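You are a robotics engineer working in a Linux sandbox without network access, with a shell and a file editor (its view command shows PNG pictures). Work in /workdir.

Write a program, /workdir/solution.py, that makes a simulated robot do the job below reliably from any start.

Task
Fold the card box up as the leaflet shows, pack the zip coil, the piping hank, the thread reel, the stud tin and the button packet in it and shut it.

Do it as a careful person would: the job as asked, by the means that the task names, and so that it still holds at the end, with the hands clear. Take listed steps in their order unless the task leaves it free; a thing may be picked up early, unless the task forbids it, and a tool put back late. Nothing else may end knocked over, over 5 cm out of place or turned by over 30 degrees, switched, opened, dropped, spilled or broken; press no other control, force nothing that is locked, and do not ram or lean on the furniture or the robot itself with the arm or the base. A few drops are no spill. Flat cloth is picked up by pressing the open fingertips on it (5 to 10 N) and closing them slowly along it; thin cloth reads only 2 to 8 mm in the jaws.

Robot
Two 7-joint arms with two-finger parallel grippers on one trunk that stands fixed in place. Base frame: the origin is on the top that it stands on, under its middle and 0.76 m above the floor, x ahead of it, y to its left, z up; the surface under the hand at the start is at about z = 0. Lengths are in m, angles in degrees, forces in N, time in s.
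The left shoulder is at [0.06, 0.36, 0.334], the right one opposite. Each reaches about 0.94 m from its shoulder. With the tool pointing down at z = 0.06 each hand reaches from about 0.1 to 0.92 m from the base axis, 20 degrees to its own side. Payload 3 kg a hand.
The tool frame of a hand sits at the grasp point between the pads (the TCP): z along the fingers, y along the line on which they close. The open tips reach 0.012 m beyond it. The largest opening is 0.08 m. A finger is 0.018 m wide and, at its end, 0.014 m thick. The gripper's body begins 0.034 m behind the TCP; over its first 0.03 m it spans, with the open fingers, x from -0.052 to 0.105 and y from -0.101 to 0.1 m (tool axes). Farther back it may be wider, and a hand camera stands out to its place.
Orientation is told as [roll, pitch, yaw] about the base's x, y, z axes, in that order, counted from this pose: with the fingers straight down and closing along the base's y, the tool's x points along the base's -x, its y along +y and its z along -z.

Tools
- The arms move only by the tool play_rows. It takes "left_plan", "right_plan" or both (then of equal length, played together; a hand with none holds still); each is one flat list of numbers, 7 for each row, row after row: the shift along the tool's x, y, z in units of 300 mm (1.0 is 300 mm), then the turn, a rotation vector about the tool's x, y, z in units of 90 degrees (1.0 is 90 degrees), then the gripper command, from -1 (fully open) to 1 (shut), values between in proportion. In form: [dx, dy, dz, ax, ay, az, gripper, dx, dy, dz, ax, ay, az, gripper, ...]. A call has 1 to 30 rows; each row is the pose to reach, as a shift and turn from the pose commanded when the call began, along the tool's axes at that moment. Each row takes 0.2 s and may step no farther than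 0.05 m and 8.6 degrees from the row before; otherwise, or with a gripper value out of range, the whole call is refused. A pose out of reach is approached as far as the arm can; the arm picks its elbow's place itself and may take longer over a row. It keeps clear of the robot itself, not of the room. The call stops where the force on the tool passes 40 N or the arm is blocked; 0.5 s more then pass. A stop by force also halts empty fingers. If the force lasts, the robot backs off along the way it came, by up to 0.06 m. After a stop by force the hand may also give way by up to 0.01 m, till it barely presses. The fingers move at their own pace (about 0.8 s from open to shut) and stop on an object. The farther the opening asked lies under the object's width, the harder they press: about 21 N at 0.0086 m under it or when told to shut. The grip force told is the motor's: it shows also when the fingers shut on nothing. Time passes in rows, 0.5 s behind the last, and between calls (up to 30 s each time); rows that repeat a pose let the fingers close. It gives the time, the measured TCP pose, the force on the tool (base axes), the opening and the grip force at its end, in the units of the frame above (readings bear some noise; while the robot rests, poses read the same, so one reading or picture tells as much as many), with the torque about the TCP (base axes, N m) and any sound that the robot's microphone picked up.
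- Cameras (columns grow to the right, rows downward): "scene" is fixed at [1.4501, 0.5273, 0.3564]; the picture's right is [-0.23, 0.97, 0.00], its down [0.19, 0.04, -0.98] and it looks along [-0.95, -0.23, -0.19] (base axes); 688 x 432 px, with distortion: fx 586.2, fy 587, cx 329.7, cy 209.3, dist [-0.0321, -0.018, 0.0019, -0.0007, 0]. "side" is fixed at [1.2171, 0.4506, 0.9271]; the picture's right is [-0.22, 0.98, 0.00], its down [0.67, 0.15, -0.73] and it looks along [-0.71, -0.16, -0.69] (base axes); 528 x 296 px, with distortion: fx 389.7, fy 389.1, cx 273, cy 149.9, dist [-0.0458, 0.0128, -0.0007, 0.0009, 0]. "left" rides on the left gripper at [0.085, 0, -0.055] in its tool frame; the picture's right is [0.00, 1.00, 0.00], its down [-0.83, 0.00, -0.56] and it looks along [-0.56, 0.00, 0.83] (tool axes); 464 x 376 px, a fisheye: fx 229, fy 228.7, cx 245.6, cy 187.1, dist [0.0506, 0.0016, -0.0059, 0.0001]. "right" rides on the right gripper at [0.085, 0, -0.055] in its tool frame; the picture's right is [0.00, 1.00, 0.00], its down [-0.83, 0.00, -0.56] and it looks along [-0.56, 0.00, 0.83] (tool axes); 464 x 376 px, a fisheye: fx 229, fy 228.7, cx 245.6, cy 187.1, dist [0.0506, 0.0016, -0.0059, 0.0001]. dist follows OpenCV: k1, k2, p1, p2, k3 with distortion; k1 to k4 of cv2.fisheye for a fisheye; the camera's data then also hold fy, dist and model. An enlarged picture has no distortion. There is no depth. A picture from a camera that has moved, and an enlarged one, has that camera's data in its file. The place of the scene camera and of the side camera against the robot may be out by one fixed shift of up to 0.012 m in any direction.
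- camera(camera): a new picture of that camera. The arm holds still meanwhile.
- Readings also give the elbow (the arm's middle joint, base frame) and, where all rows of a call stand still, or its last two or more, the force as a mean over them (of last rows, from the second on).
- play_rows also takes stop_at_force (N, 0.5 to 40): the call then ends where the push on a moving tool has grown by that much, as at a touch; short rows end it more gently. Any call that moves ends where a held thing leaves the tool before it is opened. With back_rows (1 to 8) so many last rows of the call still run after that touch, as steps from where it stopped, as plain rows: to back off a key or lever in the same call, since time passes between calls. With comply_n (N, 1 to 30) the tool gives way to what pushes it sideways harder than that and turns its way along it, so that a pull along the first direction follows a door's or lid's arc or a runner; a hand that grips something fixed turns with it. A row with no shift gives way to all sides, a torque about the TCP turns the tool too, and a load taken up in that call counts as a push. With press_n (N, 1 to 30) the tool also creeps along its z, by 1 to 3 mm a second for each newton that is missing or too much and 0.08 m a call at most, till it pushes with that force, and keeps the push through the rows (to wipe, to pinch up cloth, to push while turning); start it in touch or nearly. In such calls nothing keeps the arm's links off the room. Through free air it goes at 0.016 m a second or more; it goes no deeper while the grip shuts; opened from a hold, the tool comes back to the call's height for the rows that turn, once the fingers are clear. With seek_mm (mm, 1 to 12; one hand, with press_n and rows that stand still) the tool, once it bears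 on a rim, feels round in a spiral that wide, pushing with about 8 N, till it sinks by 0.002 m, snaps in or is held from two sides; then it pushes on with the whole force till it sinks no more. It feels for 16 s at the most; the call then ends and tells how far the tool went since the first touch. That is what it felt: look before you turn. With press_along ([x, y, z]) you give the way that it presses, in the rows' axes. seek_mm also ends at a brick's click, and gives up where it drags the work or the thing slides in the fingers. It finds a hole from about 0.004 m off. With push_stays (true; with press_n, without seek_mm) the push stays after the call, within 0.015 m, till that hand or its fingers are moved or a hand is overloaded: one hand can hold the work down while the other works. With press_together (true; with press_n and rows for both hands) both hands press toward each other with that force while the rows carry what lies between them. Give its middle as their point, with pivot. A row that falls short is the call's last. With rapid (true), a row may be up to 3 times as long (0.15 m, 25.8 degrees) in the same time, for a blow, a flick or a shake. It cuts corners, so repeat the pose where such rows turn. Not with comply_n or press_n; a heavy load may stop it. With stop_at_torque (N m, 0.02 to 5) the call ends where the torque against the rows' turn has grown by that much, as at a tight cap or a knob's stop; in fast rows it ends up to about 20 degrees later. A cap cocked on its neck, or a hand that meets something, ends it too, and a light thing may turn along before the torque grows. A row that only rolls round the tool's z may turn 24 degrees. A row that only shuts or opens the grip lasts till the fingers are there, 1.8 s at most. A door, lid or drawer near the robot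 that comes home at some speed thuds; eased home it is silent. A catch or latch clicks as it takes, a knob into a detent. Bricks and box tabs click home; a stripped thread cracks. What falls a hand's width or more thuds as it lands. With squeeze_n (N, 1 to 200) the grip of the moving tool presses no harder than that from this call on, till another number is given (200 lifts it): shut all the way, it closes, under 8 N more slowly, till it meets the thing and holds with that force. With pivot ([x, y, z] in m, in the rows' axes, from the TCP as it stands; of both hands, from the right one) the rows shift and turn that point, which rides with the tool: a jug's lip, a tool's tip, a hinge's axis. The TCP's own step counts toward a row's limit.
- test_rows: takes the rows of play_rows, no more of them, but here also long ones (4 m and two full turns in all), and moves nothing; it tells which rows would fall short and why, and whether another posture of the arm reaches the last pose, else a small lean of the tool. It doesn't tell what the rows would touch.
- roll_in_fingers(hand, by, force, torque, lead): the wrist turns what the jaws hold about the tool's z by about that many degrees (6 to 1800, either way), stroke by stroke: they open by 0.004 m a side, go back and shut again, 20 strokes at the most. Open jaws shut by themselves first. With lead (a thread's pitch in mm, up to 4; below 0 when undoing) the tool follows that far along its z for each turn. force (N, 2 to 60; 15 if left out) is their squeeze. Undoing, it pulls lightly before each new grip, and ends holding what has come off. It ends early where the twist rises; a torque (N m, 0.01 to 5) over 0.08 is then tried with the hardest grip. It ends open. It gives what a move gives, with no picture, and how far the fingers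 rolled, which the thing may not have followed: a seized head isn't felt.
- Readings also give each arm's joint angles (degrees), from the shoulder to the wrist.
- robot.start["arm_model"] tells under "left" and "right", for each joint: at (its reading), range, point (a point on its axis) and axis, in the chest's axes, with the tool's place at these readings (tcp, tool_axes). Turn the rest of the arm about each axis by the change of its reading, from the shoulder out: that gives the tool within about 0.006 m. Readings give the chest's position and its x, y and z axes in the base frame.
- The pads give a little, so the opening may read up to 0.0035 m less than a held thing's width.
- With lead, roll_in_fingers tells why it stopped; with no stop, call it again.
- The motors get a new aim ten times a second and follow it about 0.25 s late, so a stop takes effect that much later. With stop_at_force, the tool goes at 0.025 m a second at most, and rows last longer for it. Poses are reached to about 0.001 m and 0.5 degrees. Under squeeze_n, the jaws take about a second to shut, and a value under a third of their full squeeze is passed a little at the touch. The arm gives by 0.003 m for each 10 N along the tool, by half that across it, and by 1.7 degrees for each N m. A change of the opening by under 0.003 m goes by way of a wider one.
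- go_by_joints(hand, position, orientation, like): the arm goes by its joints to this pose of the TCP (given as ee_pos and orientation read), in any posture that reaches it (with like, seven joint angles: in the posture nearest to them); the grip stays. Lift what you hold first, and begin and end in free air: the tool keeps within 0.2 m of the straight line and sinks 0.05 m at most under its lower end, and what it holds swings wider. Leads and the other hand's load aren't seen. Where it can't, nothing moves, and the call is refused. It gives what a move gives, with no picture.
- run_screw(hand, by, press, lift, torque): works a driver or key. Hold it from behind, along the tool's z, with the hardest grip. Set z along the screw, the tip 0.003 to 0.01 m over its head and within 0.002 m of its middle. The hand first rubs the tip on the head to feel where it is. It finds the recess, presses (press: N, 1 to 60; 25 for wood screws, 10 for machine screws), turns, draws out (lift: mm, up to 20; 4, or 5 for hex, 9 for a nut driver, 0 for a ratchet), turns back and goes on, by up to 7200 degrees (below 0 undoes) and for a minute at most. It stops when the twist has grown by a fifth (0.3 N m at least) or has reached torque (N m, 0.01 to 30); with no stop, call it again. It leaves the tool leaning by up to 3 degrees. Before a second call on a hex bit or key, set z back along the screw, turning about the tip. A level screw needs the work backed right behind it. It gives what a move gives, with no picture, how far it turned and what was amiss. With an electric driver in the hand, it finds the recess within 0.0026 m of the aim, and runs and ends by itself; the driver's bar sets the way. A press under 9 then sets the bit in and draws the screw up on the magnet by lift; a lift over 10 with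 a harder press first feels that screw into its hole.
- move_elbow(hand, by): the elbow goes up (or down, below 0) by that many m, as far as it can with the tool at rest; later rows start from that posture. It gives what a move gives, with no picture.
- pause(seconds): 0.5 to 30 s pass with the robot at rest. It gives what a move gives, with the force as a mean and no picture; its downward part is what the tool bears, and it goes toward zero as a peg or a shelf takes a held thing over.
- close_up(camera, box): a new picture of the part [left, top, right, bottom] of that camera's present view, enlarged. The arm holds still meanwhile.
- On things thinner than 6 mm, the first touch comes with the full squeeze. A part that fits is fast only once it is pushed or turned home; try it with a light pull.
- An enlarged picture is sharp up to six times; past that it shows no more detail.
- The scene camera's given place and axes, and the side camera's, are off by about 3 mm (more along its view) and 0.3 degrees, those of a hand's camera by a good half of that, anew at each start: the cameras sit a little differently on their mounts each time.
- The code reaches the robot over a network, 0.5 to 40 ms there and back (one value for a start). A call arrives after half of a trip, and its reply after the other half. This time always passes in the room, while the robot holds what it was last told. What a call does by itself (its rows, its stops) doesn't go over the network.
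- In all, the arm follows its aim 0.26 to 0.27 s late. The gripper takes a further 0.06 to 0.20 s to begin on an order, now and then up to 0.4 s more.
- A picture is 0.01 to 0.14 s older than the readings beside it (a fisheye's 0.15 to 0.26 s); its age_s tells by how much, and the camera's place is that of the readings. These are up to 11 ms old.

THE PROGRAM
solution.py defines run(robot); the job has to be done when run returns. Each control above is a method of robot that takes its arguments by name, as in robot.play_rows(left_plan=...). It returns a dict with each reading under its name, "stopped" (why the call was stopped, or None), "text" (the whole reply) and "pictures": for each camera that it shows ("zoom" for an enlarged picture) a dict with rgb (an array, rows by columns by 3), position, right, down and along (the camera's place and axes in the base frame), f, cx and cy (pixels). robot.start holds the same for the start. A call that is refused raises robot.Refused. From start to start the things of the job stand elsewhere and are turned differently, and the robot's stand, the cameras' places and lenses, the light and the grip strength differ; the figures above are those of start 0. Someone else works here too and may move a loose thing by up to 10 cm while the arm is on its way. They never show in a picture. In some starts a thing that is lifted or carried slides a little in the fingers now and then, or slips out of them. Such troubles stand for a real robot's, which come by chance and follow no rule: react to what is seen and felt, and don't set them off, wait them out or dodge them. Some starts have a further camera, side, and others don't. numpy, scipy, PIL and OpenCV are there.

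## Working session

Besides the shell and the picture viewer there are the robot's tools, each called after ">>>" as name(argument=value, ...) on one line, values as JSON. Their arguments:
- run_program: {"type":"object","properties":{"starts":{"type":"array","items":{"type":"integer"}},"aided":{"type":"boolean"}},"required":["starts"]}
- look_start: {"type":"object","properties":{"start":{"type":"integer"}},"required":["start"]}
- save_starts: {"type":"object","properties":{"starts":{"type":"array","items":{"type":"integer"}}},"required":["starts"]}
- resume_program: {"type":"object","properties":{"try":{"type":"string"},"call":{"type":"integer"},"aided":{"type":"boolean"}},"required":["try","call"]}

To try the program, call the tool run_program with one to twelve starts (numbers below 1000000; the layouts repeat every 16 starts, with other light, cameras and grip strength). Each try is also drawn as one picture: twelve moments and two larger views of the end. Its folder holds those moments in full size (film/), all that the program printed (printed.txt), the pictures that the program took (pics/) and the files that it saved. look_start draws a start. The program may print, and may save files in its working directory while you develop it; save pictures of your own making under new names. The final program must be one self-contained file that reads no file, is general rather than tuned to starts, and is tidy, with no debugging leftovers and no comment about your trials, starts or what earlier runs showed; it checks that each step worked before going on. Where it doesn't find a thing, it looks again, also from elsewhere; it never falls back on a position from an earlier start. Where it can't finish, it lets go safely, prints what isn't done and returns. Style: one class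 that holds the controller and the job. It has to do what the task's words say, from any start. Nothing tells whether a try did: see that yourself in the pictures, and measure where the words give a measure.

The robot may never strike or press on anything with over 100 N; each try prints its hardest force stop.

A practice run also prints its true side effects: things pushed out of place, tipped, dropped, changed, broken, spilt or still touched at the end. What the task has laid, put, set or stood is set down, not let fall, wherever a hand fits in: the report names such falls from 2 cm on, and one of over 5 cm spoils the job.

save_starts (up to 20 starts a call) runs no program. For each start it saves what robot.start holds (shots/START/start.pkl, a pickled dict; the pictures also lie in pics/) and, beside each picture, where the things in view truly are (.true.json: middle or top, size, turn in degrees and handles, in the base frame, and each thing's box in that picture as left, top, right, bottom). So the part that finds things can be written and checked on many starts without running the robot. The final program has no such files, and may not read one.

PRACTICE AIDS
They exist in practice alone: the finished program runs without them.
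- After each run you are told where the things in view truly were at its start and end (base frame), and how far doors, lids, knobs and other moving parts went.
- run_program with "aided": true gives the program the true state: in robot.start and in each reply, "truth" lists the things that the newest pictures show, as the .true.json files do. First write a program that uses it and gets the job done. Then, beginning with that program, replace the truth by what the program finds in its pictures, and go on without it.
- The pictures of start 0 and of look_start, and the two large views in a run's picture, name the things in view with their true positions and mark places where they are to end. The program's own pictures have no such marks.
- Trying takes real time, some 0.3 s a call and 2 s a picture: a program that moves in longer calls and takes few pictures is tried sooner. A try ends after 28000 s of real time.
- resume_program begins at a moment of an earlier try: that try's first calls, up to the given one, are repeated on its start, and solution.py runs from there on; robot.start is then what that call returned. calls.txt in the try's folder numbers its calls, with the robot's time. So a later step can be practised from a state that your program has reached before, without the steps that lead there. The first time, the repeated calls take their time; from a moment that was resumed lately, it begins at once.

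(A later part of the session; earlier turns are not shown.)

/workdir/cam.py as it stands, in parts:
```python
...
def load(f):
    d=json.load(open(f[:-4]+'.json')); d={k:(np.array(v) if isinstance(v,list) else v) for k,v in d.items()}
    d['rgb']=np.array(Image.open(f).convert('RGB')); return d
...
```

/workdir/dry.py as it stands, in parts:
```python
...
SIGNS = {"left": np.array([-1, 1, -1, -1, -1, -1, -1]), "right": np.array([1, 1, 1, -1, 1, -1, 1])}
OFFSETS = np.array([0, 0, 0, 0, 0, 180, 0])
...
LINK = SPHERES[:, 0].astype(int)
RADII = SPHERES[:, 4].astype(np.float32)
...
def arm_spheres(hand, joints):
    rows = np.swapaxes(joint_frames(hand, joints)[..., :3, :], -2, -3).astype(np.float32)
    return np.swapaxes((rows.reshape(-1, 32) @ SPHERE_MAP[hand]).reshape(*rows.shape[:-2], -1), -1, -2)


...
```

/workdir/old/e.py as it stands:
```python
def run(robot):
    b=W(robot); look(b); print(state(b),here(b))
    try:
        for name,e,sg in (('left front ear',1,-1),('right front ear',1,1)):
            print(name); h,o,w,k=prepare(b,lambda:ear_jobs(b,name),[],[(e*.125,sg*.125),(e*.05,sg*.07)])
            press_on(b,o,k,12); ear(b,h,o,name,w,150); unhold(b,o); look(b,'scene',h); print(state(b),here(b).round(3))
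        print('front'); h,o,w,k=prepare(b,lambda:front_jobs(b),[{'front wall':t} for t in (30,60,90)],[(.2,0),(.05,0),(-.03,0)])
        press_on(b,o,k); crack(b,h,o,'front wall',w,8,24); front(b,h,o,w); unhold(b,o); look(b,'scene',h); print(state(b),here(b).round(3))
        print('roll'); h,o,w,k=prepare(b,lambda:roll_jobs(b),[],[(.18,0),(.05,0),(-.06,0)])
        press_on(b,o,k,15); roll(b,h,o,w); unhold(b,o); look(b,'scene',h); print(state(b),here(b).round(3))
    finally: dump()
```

```bash
cd /workdir; sed -n 251,480p src/4_motion.py
```

```text
        """A posture worth trying next: the hand shifted, the arm parked, or something on the way to the target."""
        kind, noise = self.random.integers(6), self.random.normal(0, 1, 7)
        if kind < 2:
            tool = joint_frames(hand, joints[None])[:, 7]
            joints = follow(hand, joints[None], tool[:, :3, 3] + 0.08 * noise[:3] + 0.1 * kind * Z, tool[:, :3, :3])[0][0]
        elif kind == 2:
            joints = np.r_[PARKED[hand][self.random.integers(len(PARKED[hand]))][:6], (joints[6] + target[6]) / 2]
        else:
            joints = joints + (target - joints) * self.random.uniform(0, 1.2) + 0.2 * (kind - 3) * noise
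        return np.clip(joints, LIMITS[hand][0] + 0.1, LIMITS[hand][1] - 0.1)

    def route(self, goal, direct):
        """Pairs of postures that lead to a goal with one arm moving at a time, found by growing a tree from either end."""
        ends, blocks = np.array([[self.joints(hand) for hand in HANDS], goal]), self.card_blocks(self.place, [self.angles])
        rooms = np.array([[self.room_in_passing(HANDS[i], end[i:i + 1], blocks, end[1 - i])[0] for i in (0, 1)] for end in ends])

        def advance(pair, i, posture):
            line = np.linspace(pair[i], posture, int(np.abs(posture - pair[i]).max() / 0.06) + 2)
            need = (rooms[:, i] + 0.03 * np.abs(line[:, None] - ends[:, i]).max(2)).min(1) - 0.003
            free = self.room_in_passing(HANDS[i], line, blocks, pair[1 - i]) > np.minimum(need, 0.012)
            moved = pair.copy()
            moved[i] = line[-1 if free.all() else max(free.argmin() - 2, 0)]
            return moved

        def join(a, b):
            for i in (0, 1):
                middle = advance(a, i, b[i])
                if (middle[i] == b[i]).all() and (advance(middle, 1 - i, b[1 - i]) == b).all():
                    return [middle, b]
            return None

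        trees, path = [[[end]] for end in ends], [*ends] if direct and join(*ends) else None
        for attempt in range(1200 * (rooms[1].min() > -0.01)):
            if path:
                break
            grown, met, i = trees[attempt % 2], trees[1 - attempt % 2], self.random.integers(2)
            branch = grown[int(len(grown) * self.random.uniform() ** 0.6)] if attempt % 10 > 1 else grown[0]
            node = advance(branch[-1], i, self.wish(HANDS[i], branch[-1][i], met[0][0][i]))
            if np.abs(node - branch[-1]).max() > 0.15 and abs(node[i, 1]) > 0.1:
                grown.append(branch + [node])
                for nearest in [min(met, key=lambda b: np.abs(b[-1] - node).sum()), met[self.random.integers(len(met))]]:
                    if not path and join(*(node, nearest[-1])[::-1 if attempt % 2 else 1]):
                        path = (grown[-1] + nearest[::-1])[::-1 if attempt % 2 else 1]
        route, at = path and [path[0]], 0
        while path and at < len(path) - 1:
            for k in range(len(path) - 1 if direct or at else 1, at, -1):
                steps = join(path[at], path[k])
                if steps:
                    break
            route, at = route + (steps or [path[k]]), k
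        return route

    @staticmethod
    def legs(hand, start, goal):
        """Splits a move by joints so that the tool keeps near a straight line in each leg."""
        for count in itertools.count(1):
            track = joint_frames(hand, np.linspace(start, goal, 8 * count + 1))[:, 7, :3, 3]
            parts = [track[8 * i:8 * i + 9] for i in range(count)]
            if all(norm(p - np.linspace(p[0], p[-1], 9)).max() < 0.12 and p[:, 2].min() > p[[0, -1], 2].min() - 0.03 for p in parts):
                break
        choices = [[start + (goal - start) * (i + d) / count for d in (0, -0.15, 0.15, -0.3, 0.3)] for i in range(1, count)]
        return [next((q for q in c if abs(q[1]) > 0.1), c[0]) for c in choices] + [goal]

    def travel(self, hand, start, goal):
        """Moves one arm by its joints and tells whether it kept to the way."""
        for posture in self.legs(hand, start, goal):
            tool = joint_frames(hand, posture)[7]
            try:
                reply = self.call("go_by_joints", hand=hand, position=tool[:3, 3].tolist(),
                                  orientation=Rotation.from_matrix(tool[:3, :3] @ DOWN).as_euler("xyz", degrees=True).tolist(),
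                                  like=(SIGNS[hand] * (np.degrees(posture) - OFFSETS)).tolist())
            except self.robot.Refused:
                return False
            self.aim[hand] = self.pose(hand) if reply["stopped"] else (tool[:3, 3], tool[:3, :3])
            if reply["stopped"] or np.abs(self.joints(hand) - posture).max() > 0.25:
                return False
        return True

    def take_postures(self, goals):
        """Brings both arms to their postures; where one refuses or strays, a new route is found from there."""
        for attempt in range(4):
            route = self.route([goals[hand] for hand in HANDS], attempt == 0)
            if route is None:
                break
            if all(self.travel(hand, a[i], b[i]) for a, b in zip(route, route[1:]) for i, hand in enumerate(HANDS)
                   if np.abs(b[i] - a[i]).max() > 0.01):
                return True
        self.shunned += list(goals.items())
        return False

    # --------------------------------------------------------------------------------------------- placing the box

    def box_ways(self):
        """The cost of sliding the box to each place of the lattice, and a function that gives the way there."""
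        rim, nodes = card_rim(self.angles), LATTICE.reshape(-1, 3)
        room = np.concatenate([self.room_for_box(part, rim) for part in np.array_split(nodes, 20)])
        least = min(self.room_for_box(self.place, rim) - 0.004, 0.002)
        toll = np.where(room > least, 1 + 300 * np.maximum(0.012 - room, 0), np.inf)
        grid, links = np.arange(len(nodes)).reshape(LATTICE.shape[:3]), []
        for step in [s for s in itertools.product((-1, 0, 1), repeat=3) if s > (0, 0, 0)]:
            a, b = (grid[tuple(slice(max(k * d, 0), n + min(k * d, 0)) for d, n in zip(step, grid.shape))].ravel() for k in (1, -1))
            cost = place_span(nodes[a], nodes[b]) * (toll[a] + toll[b]) / 2
            links.append(np.c_[a, b, cost][np.isfinite(cost)])
        near = np.flatnonzero((place_span(nodes, self.place) < 0.03) & np.isfinite(toll))
        links.append(np.c_[np.full(len(near), len(nodes)), near, (place_span(nodes[near], self.place) + 1e-6) * toll[near]])
        a, b, cost = np.vstack(links).T
        graph = sparse.csr_matrix((cost, (a.astype(int), b.astype(int))), shape=(len(nodes) + 1,) * 2)
        costs, previous = dijkstra(graph, directed=False, indices=len(nodes), return_predecessors=True)

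        def way_to(node):
            way = []
            while node != len(nodes):
                way, node = [nodes[node]] + way, previous[node]
            way, kept = np.array([self.place] + way), [0]
            rooms = np.minimum(self.room_for_box(way, rim), 0.011) - 0.001
            while kept[-1] < len(way) - 1:
                at = kept[-1]
                kept.append(next(k for k in range(len(way) - 1, at, -1) if k == at + 1 or (
                    self.room_for_box(place_line(way[at], way[k], 0.012), rim) > np.interp(
                        np.linspace(at, k, len(place_line(way[at], way[k], 0.012))), np.arange(len(way)), rooms)).all()))
            return np.vstack([way[:1]] + [place_line(way[a], way[b], 0.03)[1:] for a, b in zip(kept, kept[1:])])

        return costs[:-1], way_to

    def ease(self, job, places):
        """A quick guess at how well the arms can do a job at the places."""
        pairs = [(work, hold) for work, hold in job["pairs"] if work["options"] and (hold is None or hold["options"])]
        if not pairs:
            return np.zeros(len(places))
        work, hold = pairs[len(pairs) // 2]
        spots = [b["points"][:, 1:, :2].mean(0) for b in (work, hold or work)]
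        yaw = np.radians(places[:, 2:])
        spots = [np.stack([places[:, :1] + np.cos(yaw) * s[:, 0] - np.sin(yaw) * s[:, 1],
                           places[:, 1:2] + np.sin(yaw) * s[:, 0] + np.cos(yaw) * s[:, 1], 0 * yaw * s[:, 0]], -1) for s in spots]
        to_foot = [norm(s - FOOT["left"]).min(1) for s in spots]
        free = sum(np.minimum(block_distance(s, self.leaflet_foot).min(1), 0.1) for s in spots)
        leftwards = (spots[0].mean(1) - spots[1].mean(1)) @ (0.5, 0.85, 0)
        return 0.5 * free + np.max([np.minimum(to_foot[a], 0.32) + np.minimum(to_foot[1 - a], 0.22) + 0.25 * s * leftwards
                                    for a, s in ((0, 1), (1, -1))], 0)

    def find_place(self, job, rim, ahead):
        """The way to a place where the job, and if possible the jobs ahead, can be done with room to spare."""
        costs, way_to = self.box_ways()
        low, high = job.get("yaws", (-999, 999))
        nodes = np.flatnonzero(np.isfinite(costs) & (LATTICE[..., 2].ravel() > low) & (LATTICE[..., 2].ravel() < high))
        room = np.concatenate([self.room_for_box(part, rim) for part in np.array_split(LATTICE.reshape(-1, 3)[nodes], 20)])
        nodes, room = nodes[room > 0.007], room[room > 0.007]
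        places = LATTICE.reshape(-1, 3)[nodes]
        promise = self.ease(job, places) + sum(0.5 * self.ease(j, places) for j in ahead) + np.minimum(room, 0.025) - 0.12 * costs[nodes]
        best, best_worth = None, 0.0
        for attempt in range(min(90, len(places))):
            i = promise.argmax()
            span = place_span(places, places[i])
            promise -= np.where(span < 0.03, 1, 0.02 * np.exp(-span / 0.08))
            plan = self.plan_job(job, places[i])
            worth = plan and min(plan["clear"], room[i], 0.012) * (1 + sum(
                j.get("yaws", (-999,))[0] < places[i, 2] and self.plan_job(j, places[i]) is not None for j in ahead))
            if plan and worth > best_worth:
                best, best_worth = nodes[i], worth
            if best_worth >= np.interp(attempt, [0, 12, 30, 60], [0.011 * (1 + len(ahead)), 0.011, 0.008, 0.004]):
                break
        return None if best is None else way_to(best)

    def slide_box(self, way):
        """Slides the box along a way, in as many grips as that takes."""
        for _ in range(4):
            grips = grip_options(self.angles)
            for count in sorted({len(way), 2 * len(way) // 3 + 1, len(way) // 3 + 1, 3, 2} & set(range(2, len(way) + 1)))[::-1]:
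                frames = [place_frame(place) for place in way[:count]]
                plan = self.plan_alone([option([(o + f @ g["pose"][0], f @ g["pose"][1]) for f, o in frames], g["merit"], grip=g)
                                        for g in grips], 0.04)
                if plan:
                    break
            else:
                return
            if not self.take_postures(plan["postures"]):
                continue
            if not self.confirm_place():
                return
            with contextlib.suppress(InterruptedError):
                self.drag(plan["hand"], plan["work"]["grip"], way[1:count])
            self.let_go()
            self.locate_box()
            if count == len(way) or place_span(self.place, way[count - 1]) > 0.03:
                return
            way = np.vstack([self.place, way[count:]])

    def drag(self, hand, grip, places):
        point, rotation = self.on_table(*grip["pose"])
        self.busy.append(hand)
        self.move(hand, dict(point=above(point), rotation=rotation, opening=grip["width"]), squeeze_n=200)
        if grip["panel"] == "floor":
            self.move(hand, point + Z * 0.012, dict(point=point + Z * 0.001, step=0.004), dict(point=point - Z * 0.002, step=0.001))
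            self.push(hand, -Z, 6, 0.001)
            self.gripping[hand] = 0.08
            self.grip(hand, SLOT_SPAN - 0.008, 6, squeeze_n=12)
            held = abs(self.readings[f"{hand}_grip_width"] - SLOT_SPAN) < 0.003
        else:
            self.move(hand, point, step=0.02)
            held = self.take(hand, squeeze=15) > 0.001
        if held:
            sunk = self.aim[hand][0] - point
            try:
                self.move(hand, *[dict(point=o + f @ grip["pose"][0] + sunk, rotation=f @ grip["pose"][1])
                                  for f, o in map(place_frame, places)], step=0.014)
            finally:
                point, rotation = self.pose(hand)
                frame = rotation @ grip["pose"][1].T
                yaw = np.degrees(np.arctan2(frame[1, 0], frame[0, 0]))
                self.place = np.r_[(point - frame @ grip["pose"][0])[:2], (yaw - places[-1, 2] + 180) % 360 - 180 + places[-1, 2]]

    def stage(self, make_job, ahead=(), arms=True):
        """Brings the box and both arms to where a job can be done, and gives the plan for it."""
        for attempt in range(8):
            job = make_job()
            rim = np.unique(np.vstack([card_rim(state) for state in job["states"] + [self.angles]]).round(4), axis=0)
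            low, high = job.get("yaws", (-999, 999))
            fits = self.room_for_box(self.place, rim) > 0.001 and low - 10 < self.place[2] < high + 10
            plan = self.plan_job(job, self.place) if fits else None
            if plan is None or plan["clear"] < (0.005 if attempt == 0 else 0.001):
                way = self.find_place(job, rim, [make() for make in ahead] if attempt == 0 else [])
                if way is not None:
                    self.slide_box(way)
                    continue
                if plan is None:
                    break
            if plan and (not arms or self.take_postures(plan["postures"]) and self.confirm_place()):
                return plan
        raise RuntimeError("no place was found at which both hands reach the box")
```

```bash
cd /workdir; cat src/6_job.py src/9_run.py aid.py e.py e_main.py; cat dryall.sh drysum.sh mk.sh; cat t.py
```

```text
    # ----------------------------------------------------------------------------------------------------- folding

    def stop_at(self, point, rotation):
        return dict(zip(("point", "rotation"), self.on_table(point, rotation)))

    def hold_down(self, plan, newtons):
        """Sets the hand that holds the card, and so begins a fold."""
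        hand, (spot, facing) = OTHER[plan["hand"]], plan["hold"]["poses"][1]
        point, rotation = self.on_table(spot, facing)
        self.busy += [hand, plan["hand"]]
        if plan["hold"].get("pinch"):
            self.move(hand, dict(point=above(point), rotation=rotation, opening=0.03), point + Z * 0.003, step=0.02, squeeze_n=200)
            self.take(hand)
        else:
            inside = self.on_table(spot * [1, 0.76, 1])[0]
            self.move(hand, dict(point=above(point), rotation=rotation, opening=0), inside + Z * 0.04, inside + Z * 0.01,
                      dict(point=point + Z * 0.005, step=0.01), dict(point=point + Z * 0.002, step=0.004),
                      dict(point=point - Z * newtons / 8000, step=0.0012), squeeze_n=200)
        if not self.push(hand, -Z, newtons, 0.0008):
            raise InterruptedError("nothing under the hand that holds")

    def poke(self, hand, point, rotation, out, newtons):
        """Sets the fingers against a flap's edge with a force; gives how far the aim then lies from `point`."""
        start = point + out * 0.005
        self.move(hand, dict(point=np.r_[start[:2], self.aim[hand][0][2]], rotation=rotation, opening=0), start + Z * 0.008,
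                  dict(point=point + out * 0.004, step=0.003), squeeze_n=200)
        self.move(hand, self.aim[hand][0] + Z * (point - self.pose(hand)[0])[2] - out * 0.005, step=0.0008)
        self.push(hand, -out, newtons, 0.0005)
        return self.aim[hand][0] - point

    def flap_stops(self, plan, name, angles):
        return [self.stop_at(*flap_pose(self.angles, name, plan["work"]["style"], angle)) for angle in angles]

    def crack_flap(self, plan, name):
        """Lifts a flat flap by friction on its edge, far enough for it to keep a gap that a finger can get under."""
        hand, out = plan["hand"], place_frame(self.place)[0] @ crease(name, self.angles)[2]
        newtons, top, bow = (14, 28, 0.007) if name == "front wall" else (12.5, 31, 0.002)
        stops = self.flap_stops(plan, name, np.linspace(self.angles[name], top, 13))
        offset = self.poke(hand, stops[0]["point"], stops[0]["rotation"], out, newtons)
        self.move(hand, *[stop["point"] + offset - out * bow * k * k for stop, k in zip(stops, np.linspace(0, 1, 13))][1:])
        print('   crack', (self.force(hand) @ out).round(1))
        self.move(hand, self.aim[hand][0] + out * 0.032, step=0.008)
        self.measure([name], [hand])

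    def straighten(self, name):
        """Takes a wall and the panels beyond it for one straight flap with the same outer edge."""
        if name in CHAINS:
            shares = {"wall top": 0.52, "inner wall": 0.46} if name == "front wall" else {"lid": 0.76}
            self.angles.update(flap_state(self.angles, name, self.angles[name] + sum(k * self.angles[n] for n, k in shares.items())))

    def lift_lid(self):
        """Breaks the back wall's crease by lifting the lid by one of its wings."""
        plan = self.stage(lambda: lift_job(self.angles), [lambda: flap_job({**self.angles, "back wall": 15}, "back wall")])
        hand = plan["hand"]
        self.hold_down(plan, 22)
        angles = np.r_[np.linspace(self.angles["back wall"], LIFT, 21), np.linspace(LIFT, 18, 9)]
        stops = [self.stop_at(*lift_pose(self.angles, plan["work"]["wing"], plan["work"]["style"], angle)) for angle in angles]
        self.move(hand, dict(stops[0], point=above(stops[0]["point"]), opening=0.04), stops[0], step=0.025, squeeze_n=200)
        if self.take(hand, squeeze=12) > 0.001:
            self.move(hand, *stops[1:21])
            self.peak(plan)
            self.move(hand, *stops[21:])

    def fold_flap(self, name, ahead):
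        """Breaks a flat flap's crease with a small lift, then gets behind its edge and folds it over."""
        if name == "back wall" and self.angles[name] < 8:
            return self.lift_lid()
        goal = OVERFOLD[name]
        plan = self.stage(lambda: flap_job(self.angles, name), ahead)
        hand, out = plan["hand"], place_frame(self.place)[0] @ crease(name, self.angles)[2]
        self.hold_down(plan, 16 if name == "back wall" else 27)
        for _ in range(4):
            self.straighten(name)
            if edge_height(name, self.angles[name]) > 0.002:
                break
            self.crack_flap(plan, name)
        else:
            return
        start = self.angles[name]
        angles = np.r_[np.arange(start, 64, 3.5), np.arange(max(64, start), goal, 6), goal]
        stops = self.flap_stops(plan, name, angles)
        offset = self.poke(hand, stops[0]["point"], stops[0]["rotation"], out, (4.5 if name in CHAINS else 6) * (start < 25))
        for stop, a in zip(stops, angles):
            stop["point"] += offset * np.interp(a, [64, 90], [1, 0]) - out * np.interp(a - start, [0, 20, 35, 60], [0, 0.0015, 0.0015, 0])
        self.move(hand, *[stop for stop, a in zip(stops[1:], angles[1:]) if a < 134], step=0.012)
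        self.angles.update(SPRUNG[name])
        if goal > 134:
            self.move(hand, *[stop for stop, a in zip(stops, angles) if a >= 134], step=0.0013)
        self.peak(plan)
        height = self.pose(hand)[0][2]
        back = [stop for stop, a in zip(stops, angles) if a > 55 and (a < 134 or stop["point"][2] > height)][::-2]
        self.move(hand, *back, back[-1]["point"] + out * (0.3 * reach_of(name) if name in CHAINS else 0.008), step=0.01)

    def fold_ear(self, name, ahead):
        """Pinches an ear, turns it well past its place and back."""
        plan = self.stage(lambda: ear_job(self.angles, name), ahead)
        hand, style, goal = plan["hand"], plan["work"]["style"], OVERFOLD[name]
        self.hold_down(plan, 12)
        if name in EARS[:2] or self.angles[name] < 55:
            angles = np.r_[np.linspace((self.angles[name], 85), (goal, 85), 22), np.linspace((goal, 85), (84, 87), 10), [(82, 92)]]
            stops = [self.stop_at(*ear_pose(self.angles, name, style, *pair)) for pair in angles]
            self.move(hand, dict(stops[0], point=above(stops[0]["point"]), opening=0.06), stops[0], step=0.025, squeeze_n=200)
            if self.take(hand) < 0.001:
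                return
            self.move(hand, *stops[1:23])
            self.angles.update(SPRUNG[name])
            self.move(hand, *stops[23:])
            self.release(hand)
        if name in EARS[2:]:
            self.crimp_ear(hand, name, style)

    def crimp_ear(self, hand, name, style):
        """Squeezes a back ear flat against its side. An ear that stayed over the back wall would keep that from rising."""
        behind, ahead, shut = (self.stop_at(*crimp_pose(name, style, *spot)) for spot in ((-0.045, 0.015), (0.031, 0.015), (0.034, 0)))
        self.move(hand, above(self.aim[hand][0], 0.085), dict(behind, point=above(behind["point"], 0.085), opening=0.05),
                  dict(behind, step=0.025), dict(ahead, step=0.008), squeeze_n=200)
        self.move(hand, dict(point=(ahead["point"] + shut["point"]) / 2, opening=0.03, step=0.004), dict(shut, opening=0.012, step=0.004))
        print('   crimp', self.take(hand, 4, 12))
        del self.gripping[hand]
        self.move(hand, dict(opening=0.03), dict(ahead, opening=0.05, step=0.006), dict(behind, step=0.012), squeeze_n=200)

    def roll_front(self, ahead):
        """Rolls the inner wall over the ears, squeezes the double wall and presses its tabs into their slots."""
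        plan = self.stage(lambda: roll_job(self.angles), ahead)
        hand, rotation = plan["hand"], self.on_table(*plan["work"]["poses"][0])[1]

        def stop(x, z, width, step=0.0045):
            return dict(point=self.on_table(jaw_point(x, z, width, plan["work"]["along"]))[0], opening=width / 1000, step=step)

        self.hold_down(plan, 18)
        first, *path = [stop(x, z, width, 0.012 if x > 90 else 0.0045) for x, z, width in roll_path(self.angles)]
        self.move(hand, dict(first, point=above(first["point"]), rotation=rotation, step=0.04), dict(first, step=0.025), squeeze_n=200)
        self.gripping[hand], self.heard = 0.08, ""
        self.move(hand, *path)
        self.peak(plan)
        self.move(OTHER[hand], self.aim[OTHER[hand]][0] + Z * 0.003, step=0.002)
        for _ in range(2):
            for width, z in ((14, 15), (0, 16), (0, 17), (0, 18), (0, 19), (0, 20)):
                self.move(hand, *[stop(84.5 - width / 2, z, width)] * (3 if width else 8), squeeze_n=200)
                if self.readings[f"{hand}_grip_width"] < 0.0095:
                    break
            else:
                return
            print('   w', self.readings[f"{hand}_grip_width"], z)
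            self.angles.update(SPRUNG["inner wall"])
            for squeeze in (12, 7):
                self.grip(hand, 0, 4, squeeze_n=squeeze)
                self.push(hand, -Z, 30, 0.001)
                if "click" in self.heard:
                    self.gripping[hand] = 0.03
                    return

    # ---------------------------------------------------------------------------------------- packing and shutting

    def pick_options(self, name):
        """Ways to take a thing from the tray whose fingers keep clear of the other things."""
        (centre, yaw), options = self.goods[name], []
        point = np.r_[centre, 0.004 + GRIP_HEIGHT]
        for start in (yaw, yaw + 180) if GOODS[name][1] else range(0, 360, 15):
            rotation = turn(Z, start) @ DOWN
            fingers = point + finger_points(GOODS[name][0] + 0.02) @ rotation.T
            room = min([norm(fingers[:, :2] - c).min() - np.hypot(GOODS[n][0], GOODS[n][1] or 0) / 2
                        for n, (c, _) in self.goods.items() if n != name] + [0.01])
            options.append(option([(point, rotation)], room))
        return options

    def pack(self, name):
        hand, width, packed = "left", GOODS[name][0], [n for n in GOODS if n not in self.goods]
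        self.stage(lambda: pack_job(self.angles, name, packed), [functools.partial(pack_job, self.angles, n, packed) for n in self.goods], False)
        tray, self.tray = self.tray, (*self.tray[:3], self.tray[3] * [1, 1, 0])
        plan, self.tray = self.plan_alone(self.pick_options(name), 0.08, (hand,)), tray
        if plan is None or not self.take_postures(plan["postures"]):
            return
        stops = [self.stop_at(*pose) for pose in plan["work"]["poses"]]
        self.busy.append(hand)
        self.move(hand, dict(stops[0], opening=width + 0.02), dict(stops[1], step=0.02), squeeze_n=200)
        print('   grip', self.take(hand, squeeze=14), self.force(hand))
        self.move(hand, stops[0], step=0.025)
        plan = self.plan_job(pack_job(self.angles, name, packed), self.place)
        if plan is None or not self.take_postures(plan["postures"]):
            return
        stops = [self.stop_at(*pose) for pose in plan["work"]["poses"]]
        print('   tilt', plan["work"]["merit"] / -0.0008, 'carried', self.readings[f"{hand}_grip_width"], self.force(hand))
        self.move(hand, stops[0], stops[1]["point"] + Z * 0.01, dict(stops[1], step=0.004), step=0.02)
        print('   set', self.readings[f"{hand}_grip_width"], self.force(hand))
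        del self.goods[name]

    def pack_all(self):
        """Packs the middle of the box first, then what lies nearest to the left arm, whose hand leans over the rest."""
        while self.goods:
            name = min(self.goods, key=lambda n: (n != "thread reel") * norm(self.on_table(np.r_[GOODS[n][3], 0])[0] - FOOT["left"]))
            self.insist(f"pack the {name}", lambda: self.pack(name), [], lambda: name not in self.goods)

    def shut_lid(self):
        plan = self.stage(lambda: shut_job(self.angles))
        hand, rotation = plan["hand"], self.on_table(*plan["work"]["poses"][0])[1]
        path = [self.on_table(point)[0] for point in shut_path(self.angles)]
        self.busy.append(hand)
        self.move(hand, dict(point=path[0], rotation=rotation, opening=0.08), path[1], step=0.02, squeeze_n=200)
        for point in path[2:-4]:
            self.move(hand, point, step=0.01)
            self.peak(plan)
        for point in [path[-4], (path[-4] + path[-3]) / 2] + path[-3:]:
            self.move(hand, point, step=0.004)
            self.peak(plan)
        self.push(hand, -Z, 10, 0.001)
        self.peak(plan)

    # ----------------------------------------------------------------------------------------------------- the job

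    def insist(self, task, work, panels, done, tries=4):
        """Works at a step, lets go and looks, until the step is seen to be done."""
        for _ in range(tries):
            if done():
                return
            print(task)
            with contextlib.suppress(InterruptedError):
                work()
            self.let_go()
            self.measure(panels)
        if not done():
            raise RuntimeError(f"it didn't manage to {task}")

    def fold(self, name, following=None):
        """Folds a panel; the place for it is chosen with an eye to the fold that follows."""
        ahead = [lambda: fold_job({**self.angles, **SPRUNG[name]}, following)] if following else []
        work = self.roll_front if name == "inner wall" else functools.partial(self.fold_ear if "ear" in name else self.fold_flap, name)
        self.insist(f"fold the {name}", lambda: work(ahead), list(SPRUNG[name]), lambda: self.angles[name] > LEAST[name])

def run(robot):
    BoxPacker(robot).run()
import json, time
NAMES = {n: 'card box ' + n.replace('wing', 'lid wing').replace('tuck', 'lid flap') for n in PANELS}
EDGES = [(.301,-.117,.448),(.406,-.085,.49),(.289,-.112,.45),(.35,-.107,.44),(.391,-.145,.44),(.313,-.113,.437),(.313,-.133,.5),(.324,-.156,.442),(.374,-.169,.44),(.377,-.113,.44),(.398,-.11,.435),(.277,.01,.525),(.407,-.137,.43),(.381,-.038,.485),(.328,-.099,.447),(.344,-.152,.45)]
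class Aided(BoxPacker):
    def __init__(s, robot):
        s.T = {}; s.log = []; s.t0 = time.process_time(); super().__init__(robot); s.note(robot.start); s.table_edge = .43; s.set_tray((.68, .25), 0); s.set_leaf((.35, -.1), -170)
    def note(s, r):
        s.log.append({k: v for k, v in r.items() if k.startswith(('left_', 'right_')) or k == 'time'})
        tr = r.get('truth')
        for t in (tr['things'] if isinstance(tr, dict) else tr or []): s.T[t['name']] = t
        for l in r.get('text', '').split('\n'):
            if 'out of reach' in l or 'heard' in l and l != 'heard: click': print('!!', l[:170])
        if r.get('stopped'): print('STOP', r['stopped'][:75])
    def call(s, control, **k):
        try: r = super().call(control, **k)
        except s.robot.Refused as e: print('REF', end=' '); s.log.append(dict(refused=k, now={h: s.readings[h+'_joint angles'] for h in HANDS}, text=str(e))); raise
        s.note(r); s.log[-1]['call'] = control; s.log[-1]['like'] = k.get('like'); return r
    def set_tray(s, c, yaw): s.tray = (turn(Z, yaw), np.array([*c[:2], 0.]), np.array([-.08, -.135, -.05]), np.array([.08, .135, .033]))
    def set_leaf(s, c, yaw):
        a = np.radians(yaw); e = np.array([np.cos(a), np.sin(a), 0]); n = np.array([np.sin(a), -np.cos(a), 0]); up = Z*np.cos(.52)-n*np.sin(.52); o = np.array([*c[:2], 0])+n*.0965
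        s.leaflet = (np.stack([e, up, np.cross(e, up)], 1), o, np.array([-.21, 0, -.004]), np.array([.21, .305, .004]))
        s.leaflet_foot = (np.stack([e, -n, Z], 1), o, np.array([-.21, 0, -1]), np.array([.21, .19, 1]))
    def truth(s):
        b = s.T['card box']; yaw = b['yaw']-90; ref = 0 if s.place is None else s.place[2]
        A = {n: s.T[m]['now'] for n in PANELS for m in (NAMES[n],) if m in s.T and 'now' in s.T[m]}
        return np.array([*b['centre'][:2], (yaw-ref+180) % 360-180+ref]), A
    def update(s, names=()):
        if 'leaflet' in s.T: s.set_leaf(s.T['leaflet']['centre'], s.T['leaflet']['yaw']); s.table_edge = min(EDGES, key=lambda e: np.hypot(*(np.array(e[:2])-s.T['leaflet']['centre'][:2])))[2]
        if 'notions tray' in s.T: s.set_tray(s.T['notions tray']['centre'], s.T['notions tray']['yaw'])
        elif 'piping hank' in s.T: t = s.T['piping hank']; s.set_tray(t['centre']+turn(Z, t['yaw'])@[.036, 0, 0], t['yaw'])
        s.place, A = s.truth(); s.angles.update({n: a for n, a in A.items() if n in names or abs(a) > 6})
    def find_goods(s): s.goods = {n: (np.array(s.T[n]['centre'][:2]), s.T[n]['yaw']+(90 if (s.T[n]['size'][0]-GOODS[n][0])**2 < (s.T[n]['size'][1]-GOODS[n][0])**2 else 0)) for n in GOODS}
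    def look(s, *cams):
        for c in cams or ('scene',): s.call('camera', camera=c)
    def state(s, A=None): return ' '.join('%s:%.0f' % (''.join(w[0] for w in n.split()).upper() if ' ' in n else n, a) for n, a in (A or s.angles).items() if abs(a) > 1)
    def locate_box(s): s.look(); s.update(); print('   at', s.place.round(3))
    def confirm_place(s): return True
    def measure(s, names, hands=('scene',)): s.look(*hands); s.update(names); print('   t=%.0f cpu=%.0f' % (s.readings['time'], time.process_time()-s.t0), s.state(), s.place.round(3))
    def peak(s, plan):
        s.look(plan['hand'], 'scene'); F = place_frame(s.place)[0].T; h = plan['hand']
        print('   peak F', (F@s.force(h)).round(1), 'H', (F@s.force(OTHER[h])).round(1), 'w', s.readings[h+'_grip_width'], s.state(s.truth()[1]))
    def stage(s, *a):
        p = super().stage(*a); ori = lambda R: Rotation.from_matrix(R@DOWN).as_euler('xyz', degrees=True).round()
        print('  %s works, clear %.3f' % (p['hand'], p['clear']), ori(p['work']['poses'][1][1]), *(('hold', p['hold']['poses'][1][0].round(3), ori(p['hold']['poses'][1][1])) if p['hold'] else ())); return p
    def slide_box(s, way): print('  slide', way[0].round(3), '->', way[-1].round(3), 'room %.3f' % s.room_for_box(way, card_rim(s.angles)).min(), 'cpu=%.0f' % (time.process_time()-s.t0)); super().slide_box(way)
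def run(robot):
    b = Aided(robot)
    try: b.locate_box(); print(b.state()); job(b)
    finally: json.dump(b.log, open('log.json', 'w'), default=list)
def job(b):
    b.set_leaf((.391,-.145),172); b.set_tray((.571,.274),-175); b.table_edge=.44
    b.angles.update({'left side':82,'right side':83,'left front ear':78,'right front ear':79,'left back ear':-34,'right back ear':-39, 'front wall':44,'wall top':14})
    b.goods = {'zip coil':((.6,.366),0),'piping hank':((.607,.276),-85),'thread reel':((.527,.32),0),'stud tin':((.538,.211),0),'button packet':((.615,.182),-85)}
    b.goods = {n: (np.array(c), y) for n, (c, y) in b.goods.items()}
    names = ['inner wall', 'left back ear', 'right back ear', 'tuck', 'left wing', 'right wing', 'back wall']
    for n, m in zip(names, names[1:] + [None]): b.fold(n, m)
    b.pack_all()
    b.insist('shut', b.shut_lid, ['lid', 'back wall'], lambda: b.angles['lid'] > 84, 1)
def job(b):
    b.find_goods(); names = list(OVERFOLD)
    for n, m in zip(names, names[1:] + [None]): b.fold(n, m)
    b.pack_all()
    b.insist('shut', b.shut_lid, ['lid', 'back wall'], lambda: b.angles['lid'] > 84, 1)
#!/bin/sh
export OMP_NUM_THREADS=1 OPENBLAS_NUM_THREADS=1
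cat src/[1-8]*.py aid.py e_main.py > dry.py; rm -f w/f/*
echo ${@:-0 1 2 3 4 5 6 7 8 9 10 11 12 13 14 15} | tr ' ' '\n' | xargs -P ${P:-2} -I{} sh -c 'timeout 900 python3 -u fake.py {} > w/f/{}.txt 2>&1'
#!/bin/sh
for f in $(ls w/f | sort -n); do g=w/f/$f; echo ${f%.txt} slides $(grep -c slide $g) $(grep "t=" $g | tail -1 | cut -c1-22) OOR $(grep -c FAKE $g) minclear $(grep -o "clear [0-9.]*" $g | cut -c9- | sort | head -3) "|" $(grep "^fold\|^pack\|^shut" $g | tail -1) $(tail -1 $g | grep Error | cut -c1-70); done
#!/bin/sh
cat src/[1-8]*.py aid.py "$1" > solution.py
import json,time
from dry import *
from fake import Fake
f=Fake(4); l=json.load(open('runs/053_start4/log.json'))[0]; f.start.update(l); f.st.update(l)
b=Aided(f); b.update(); b.place=np.array([.283,.209,-61.]); job(b)
```

```bash
cd /workdir; export OMP_NUM_THREADS=1 OPENBLAS_NUM_THREADS=1; cat src/[1-8]*.py aid.py e.py > dry.py; python3 - <<'E'
import json
from dry import *
l=json.load(open('runs/060_start4/log.json'))
for i,r in enumerate(l):
    if 'time' in r and 651<=r['time']<=680 and r.get('call')=='go_by_joints':
        q=np.radians(SIGNS['left']*r['left_joint angles']+OFFSETS); s=arm_spheres('left',q)
        k=(s[:,1]+RADII).argmax()
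        print(i,r['time'],r['left_joint angles'],r['left_elbow'],'like',np.round(r['like']),'ymax',(s[k,1]+RADII[k]).round(3),LINK[k],s[k].round(2),'xmin',(s[:,0]-RADII).min().round(3))
# max y over all runs
import glob
for f in sorted(glob.glob('runs/*/log.json')):
    try:l=json.load(open(f))
    except: continue
    q=np.array([np.radians(SIGNS['left']*r['left_joint angles']+OFFSETS) for r in l if 'left_joint angles' in r])
    if len(q)==0: continue
    s=arm_spheres('left',q); m=(s[...,1]+RADII)
    i=m.max(1).argmax(); k=m[i].argmax()
    if m.max()>.68: print(f,m.max().round(3),LINK[k],s[i,k].round(2))
E
grep -n "" runs/060_start4/calls.txt | tail -40 | cut -c1-150
```

```text
203 655.3 [7.1, -7.2, 58.2, 165.3, 65.5, 14.3, -3.7] [0.0566, 0.2897, 0.6533] like [-18. -10.  40. 125.  -4.  50. -79.] ymax 0.494 0 [0.07 0.44 0.33] xmin -0.052
204 660.8 [25.6, -47.5, 42.3, 164.0, 51.5, 53.1, 22.7] [-0.1379, 0.3937, 0.5933] like [ 25. -65.  42. 162.  51.  71.  28.] ymax 0.492 2 [-0.11  0.44  0.51] xmin -0.233
205 663.6 [25.6, -47.6, 42.4, 164.0, 51.5, 53.1, 22.7] [-0.1379, 0.3937, 0.5933] like [ 45. -20.   0.  95.   0. 105.   7.] ymax 0.492 2 [-0.11  0.44  0.51] xmin -0.234
206 667.8 [-24.9, 53.8, 61.6, 114.0, -52.2, 41.3, -122.3] [0.3424, 0.4096, 0.4878] like [ -26.   55.   63.  114.  -54.   43. -121.] ymax 0.502 3 [0.36 0.45 0.45] xmin -0.029
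207 670.3 [-24.9, 53.7, 61.6, 114.0, -52.2, 41.3, -122.2] [0.3424, 0.4096, 0.4878] like [ 37.   6.  31. 146.  -9.  37.  82.] ymax 0.502 3 [0.36 0.45 0.45] xmin -0.029
208 672.0 [-48.8, 41.2, 74.8, 149.0, -63.8, 29.2, -106.3] [0.268, 0.4751, 0.5574] like [ -49.   42.   75.  149.  -64.   30. -106.] ymax 0.572 3 [0.28 0.52 0.52] xmin -0.055
209 673.0 [-48.8, 41.3, 74.9, 148.9, -63.6, 29.4, -106.5] [0.2687, 0.4789, 0.558] like [ 44.  12.  32. 141. -12.  37.  92.] ymax 0.572 3 [0.28 0.52 0.52] xmin -0.055
runs/021_start7/log.json 0.805 7 [0.15 0.78 0.46]
runs/040_start0/log.json 0.707 7 [0.39 0.68 0.48]
runs/042_start0/log.json 0.898 7 [0.16 0.87 0.51]
runs/042_start4/log.json 0.898 7 [0.16 0.87 0.49]
runs/042_start9/log.json 0.706 7 [0.4  0.68 0.45]
runs/043_start0/log.json 0.898 7 [0.16 0.87 0.49]
runs/043_start11/log.json 0.706 7 [0.4  0.68 0.47]
runs/043_start4/log.json 0.707 7 [0.4  0.68 0.47]
runs/044_start0/log.json 0.898 7 [0.16 0.87 0.49]
runs/044_start11/log.json 0.706 7 [0.4  0.68 0.47]
runs/044_start4/log.json 0.706 7 [0.4  0.68 0.45]
runs/046_start13/log.json 0.706 7 [0.4  0.68 0.47]
runs/046_start4/log.json 0.898 7 [0.16 0.87 0.51]
runs/047_start4/log.json 0.706 7 [0.4  0.68 0.45]
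runs/049_start2/log.json 0.706 7 [0.4  0.68 0.47]
runs/049_start4/log.json 0.707 7 [0.4  0.68 0.48]
runs/053_start4/log.json 0.706 7 [0.4  0.68 0.47]
runs/054_start4/log.json 0.706 7 [0.4  0.68 0.47]
runs/055_start4/log.json 0.761 7 [0.38 0.73 0.3 ]
runs/056_start4/log.json 0.706 7 [0.38 0.68 0.46]
runs/057_start4/log.json 0.724 3 [0.14 0.67 0.53]
runs/059_start4/log.json 0.757 7 [0.45 0.73 0.36]
runs/060_start4/log.json 0.798 7 [0.51 0.77 0.54]
437:437 882.9 s go_by_joints
438:438 885.0 s play_rows
439:439 886.3 s play_rows
440:440 887.5 s play_rows
441:441 887.5 s camera
442:442 889.6 s go_by_joints
443:443 891.5 s play_rows
444:444 894.1 s play_rows
445:445 895.4 s play_rows
446:446 897.5 s go_by_joints
447:447 899.6 s play_rows
448:448 901.5 s play_rows
449:449 902.9 s play_rows
450:450 902.9 s camera
451:451 905.2 s go_by_joints
452:452 907.2 s play_rows
453:453 910.1 s play_rows
454:454 911.4 s play_rows
455:455 913.6 s go_by_joints
456:456 915.7 s play_rows
457:457 917.0 s play_rows
458:458 918.3 s play_rows
459:459 918.3 s camera
460:460 920.1 s go_by_joints
461:461 922.0 s play_rows
462:462 924.8 s play_rows
463:463 926.1 s play_rows
464:464 927.6 s go_by_joints
465:465 929.8 s play_rows
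466:466 931.3 s play_rows
467:467 932.6 s play_rows
468:468 932.6 s camera
469:469 936.9 s go_by_joints
470:470 937.8 s play_rows
471:471 939.1 s play_rows
472:472 942.2 s play_rows
473:473 943.2 s play_rows
474:474 944.7 s play_rows
475:475 945.8 s play_rows
476:476 945.8 s camera
```

```bash
cd /workdir; ls runs/060_start4 runs/060_start4/film; cat fake.py
```

```text
runs/060_start4:
calls.txt
film
film.png
log.json
pics
printed.txt
solution.py

runs/060_start4/film:
00_236s.png
01_266s.png
02_300s.png
03_366s.png
04_447s.png
05_515s.png
06_573s.png
07_651s.png
08_739s.png
09_842s.png
10_903s.png
11_946s.png
"""python3 fake.py N : dry-runs solution.py (kinematics only)"""
import pickle,json,glob,sys,time,numpy as np
import dry as S
from dry import Rotation as Rot
def o2R(o): return Rot.from_euler('xyz',o,degrees=True).as_matrix()@S.DOWN
class Fake:
    class Refused(Exception): pass
    def __init__(s,i):
        s.start=pickle.load(open(f'shots/{i}/start.pkl','rb')); T={}
        for f in glob.glob(f'shots/{i}/pics/*.true.json'):
            for t in json.load(open(f))['things']: T[t['name']]=t
        s.start['truth']=list(T.values()); s.st={k:v for k,v in s.start.items() if k!='truth'}; s.st['stopped']=None; s.st['text']=''; s.n=0
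    def go_by_joints(s,hand,position,orientation,like=None):
        s.st['time']+=1.2+np.abs(np.array(like)-s.st[hand+'_joint angles']).max()/45
        s.st.update({hand+'_ee_pos':position,hand+'_orientation':orientation,hand+'_joint angles':like}); return dict(s.st)
    def play_rows(s,**k):
        for h in S.HANDS:
            if h+'_plan' not in k: continue
            rows=np.array(k[h+'_plan']).reshape(-1,7); assert 0<len(rows)<=30 and np.isfinite(rows).all() and np.abs(rows[:,6]).max()<=1
            d=np.diff(np.vstack([np.zeros(7),rows]),axis=0); assert np.linalg.norm(d[:,:3],axis=1).max()*.3<=.05 and np.linalg.norm(d[:,3:6],axis=1).max()*90<=8.6,'step too long'
            p=np.array(s.st[h+'_ee_pos']); R=o2R(s.st[h+'_orientation']); q=np.radians(S.SIGNS[h]*s.st[h+'_joint angles']+S.OFFSETS)[None]
            for r in rows[(len(rows)-1)%3::3]:
                P=p+R@r[:3]*.3; Q=R@Rot.from_rotvec(r[3:6]*np.pi/2).as_matrix(); q,e=S.follow(h,q,P[None],Q[None])
            if e>.002 or (q<S.LIMITS[h][0]).any() or (q>S.LIMITS[h][1]).any(): print('FAKE out of reach',h,e,np.degrees(q).round())
            w=(1-rows[-1,6])*.04; w=.074 if abs(w-.066)<1e-6 else max(w,.003)
            s.st.update({h+'_ee_pos':P.tolist(),h+'_orientation':Rot.from_matrix(Q@S.DOWN).as_euler('xyz',degrees=True).tolist(),h+'_joint angles':S.SIGNS[h]*(np.degrees(q[0])-S.OFFSETS),h+'_grip_width':w})
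        s.st['time']+=len(rows)*.2+.5; return dict(s.st,text='heard: click' if k.get('squeeze_n')==12 and w<.01 and len(rows)==4 else '')
    def camera(s,**k): return dict(s.st)
    close_up=pause=camera
A=S.Aided; up=A.update
def update(s,names=()):
    if s.place is None: up(s)
A.update=update; A.peak=lambda s,p:None; A.push=lambda s,*a:True
def measure(s,names,hands=None):
    if hands: s.angles[names[0]]=8; return
    if 'side' in ' '.join(names) and len(names)==1:
        for e in S.EARS:
            if e.split()[0]==names[0].split()[0]: s.angles[e]=-35
    if 'back ear' in ' '.join(names): s.angles[names[0]]=90
    if 'lid' in names[:1]: s.angles['lid']=90
    if names[:1]==['back wall'] and s.angles['back wall']<8: s.angles['back wall']=15
    print('   t=%.0f cpu=%.0f'%(s.readings['time'],time.process_time()-s.t0),s.place.round(3))
A.measure=measure
if __name__=='__main__':
    S.FULL=len(sys.argv)>2; S.run(Fake(int(sys.argv[1])))
```

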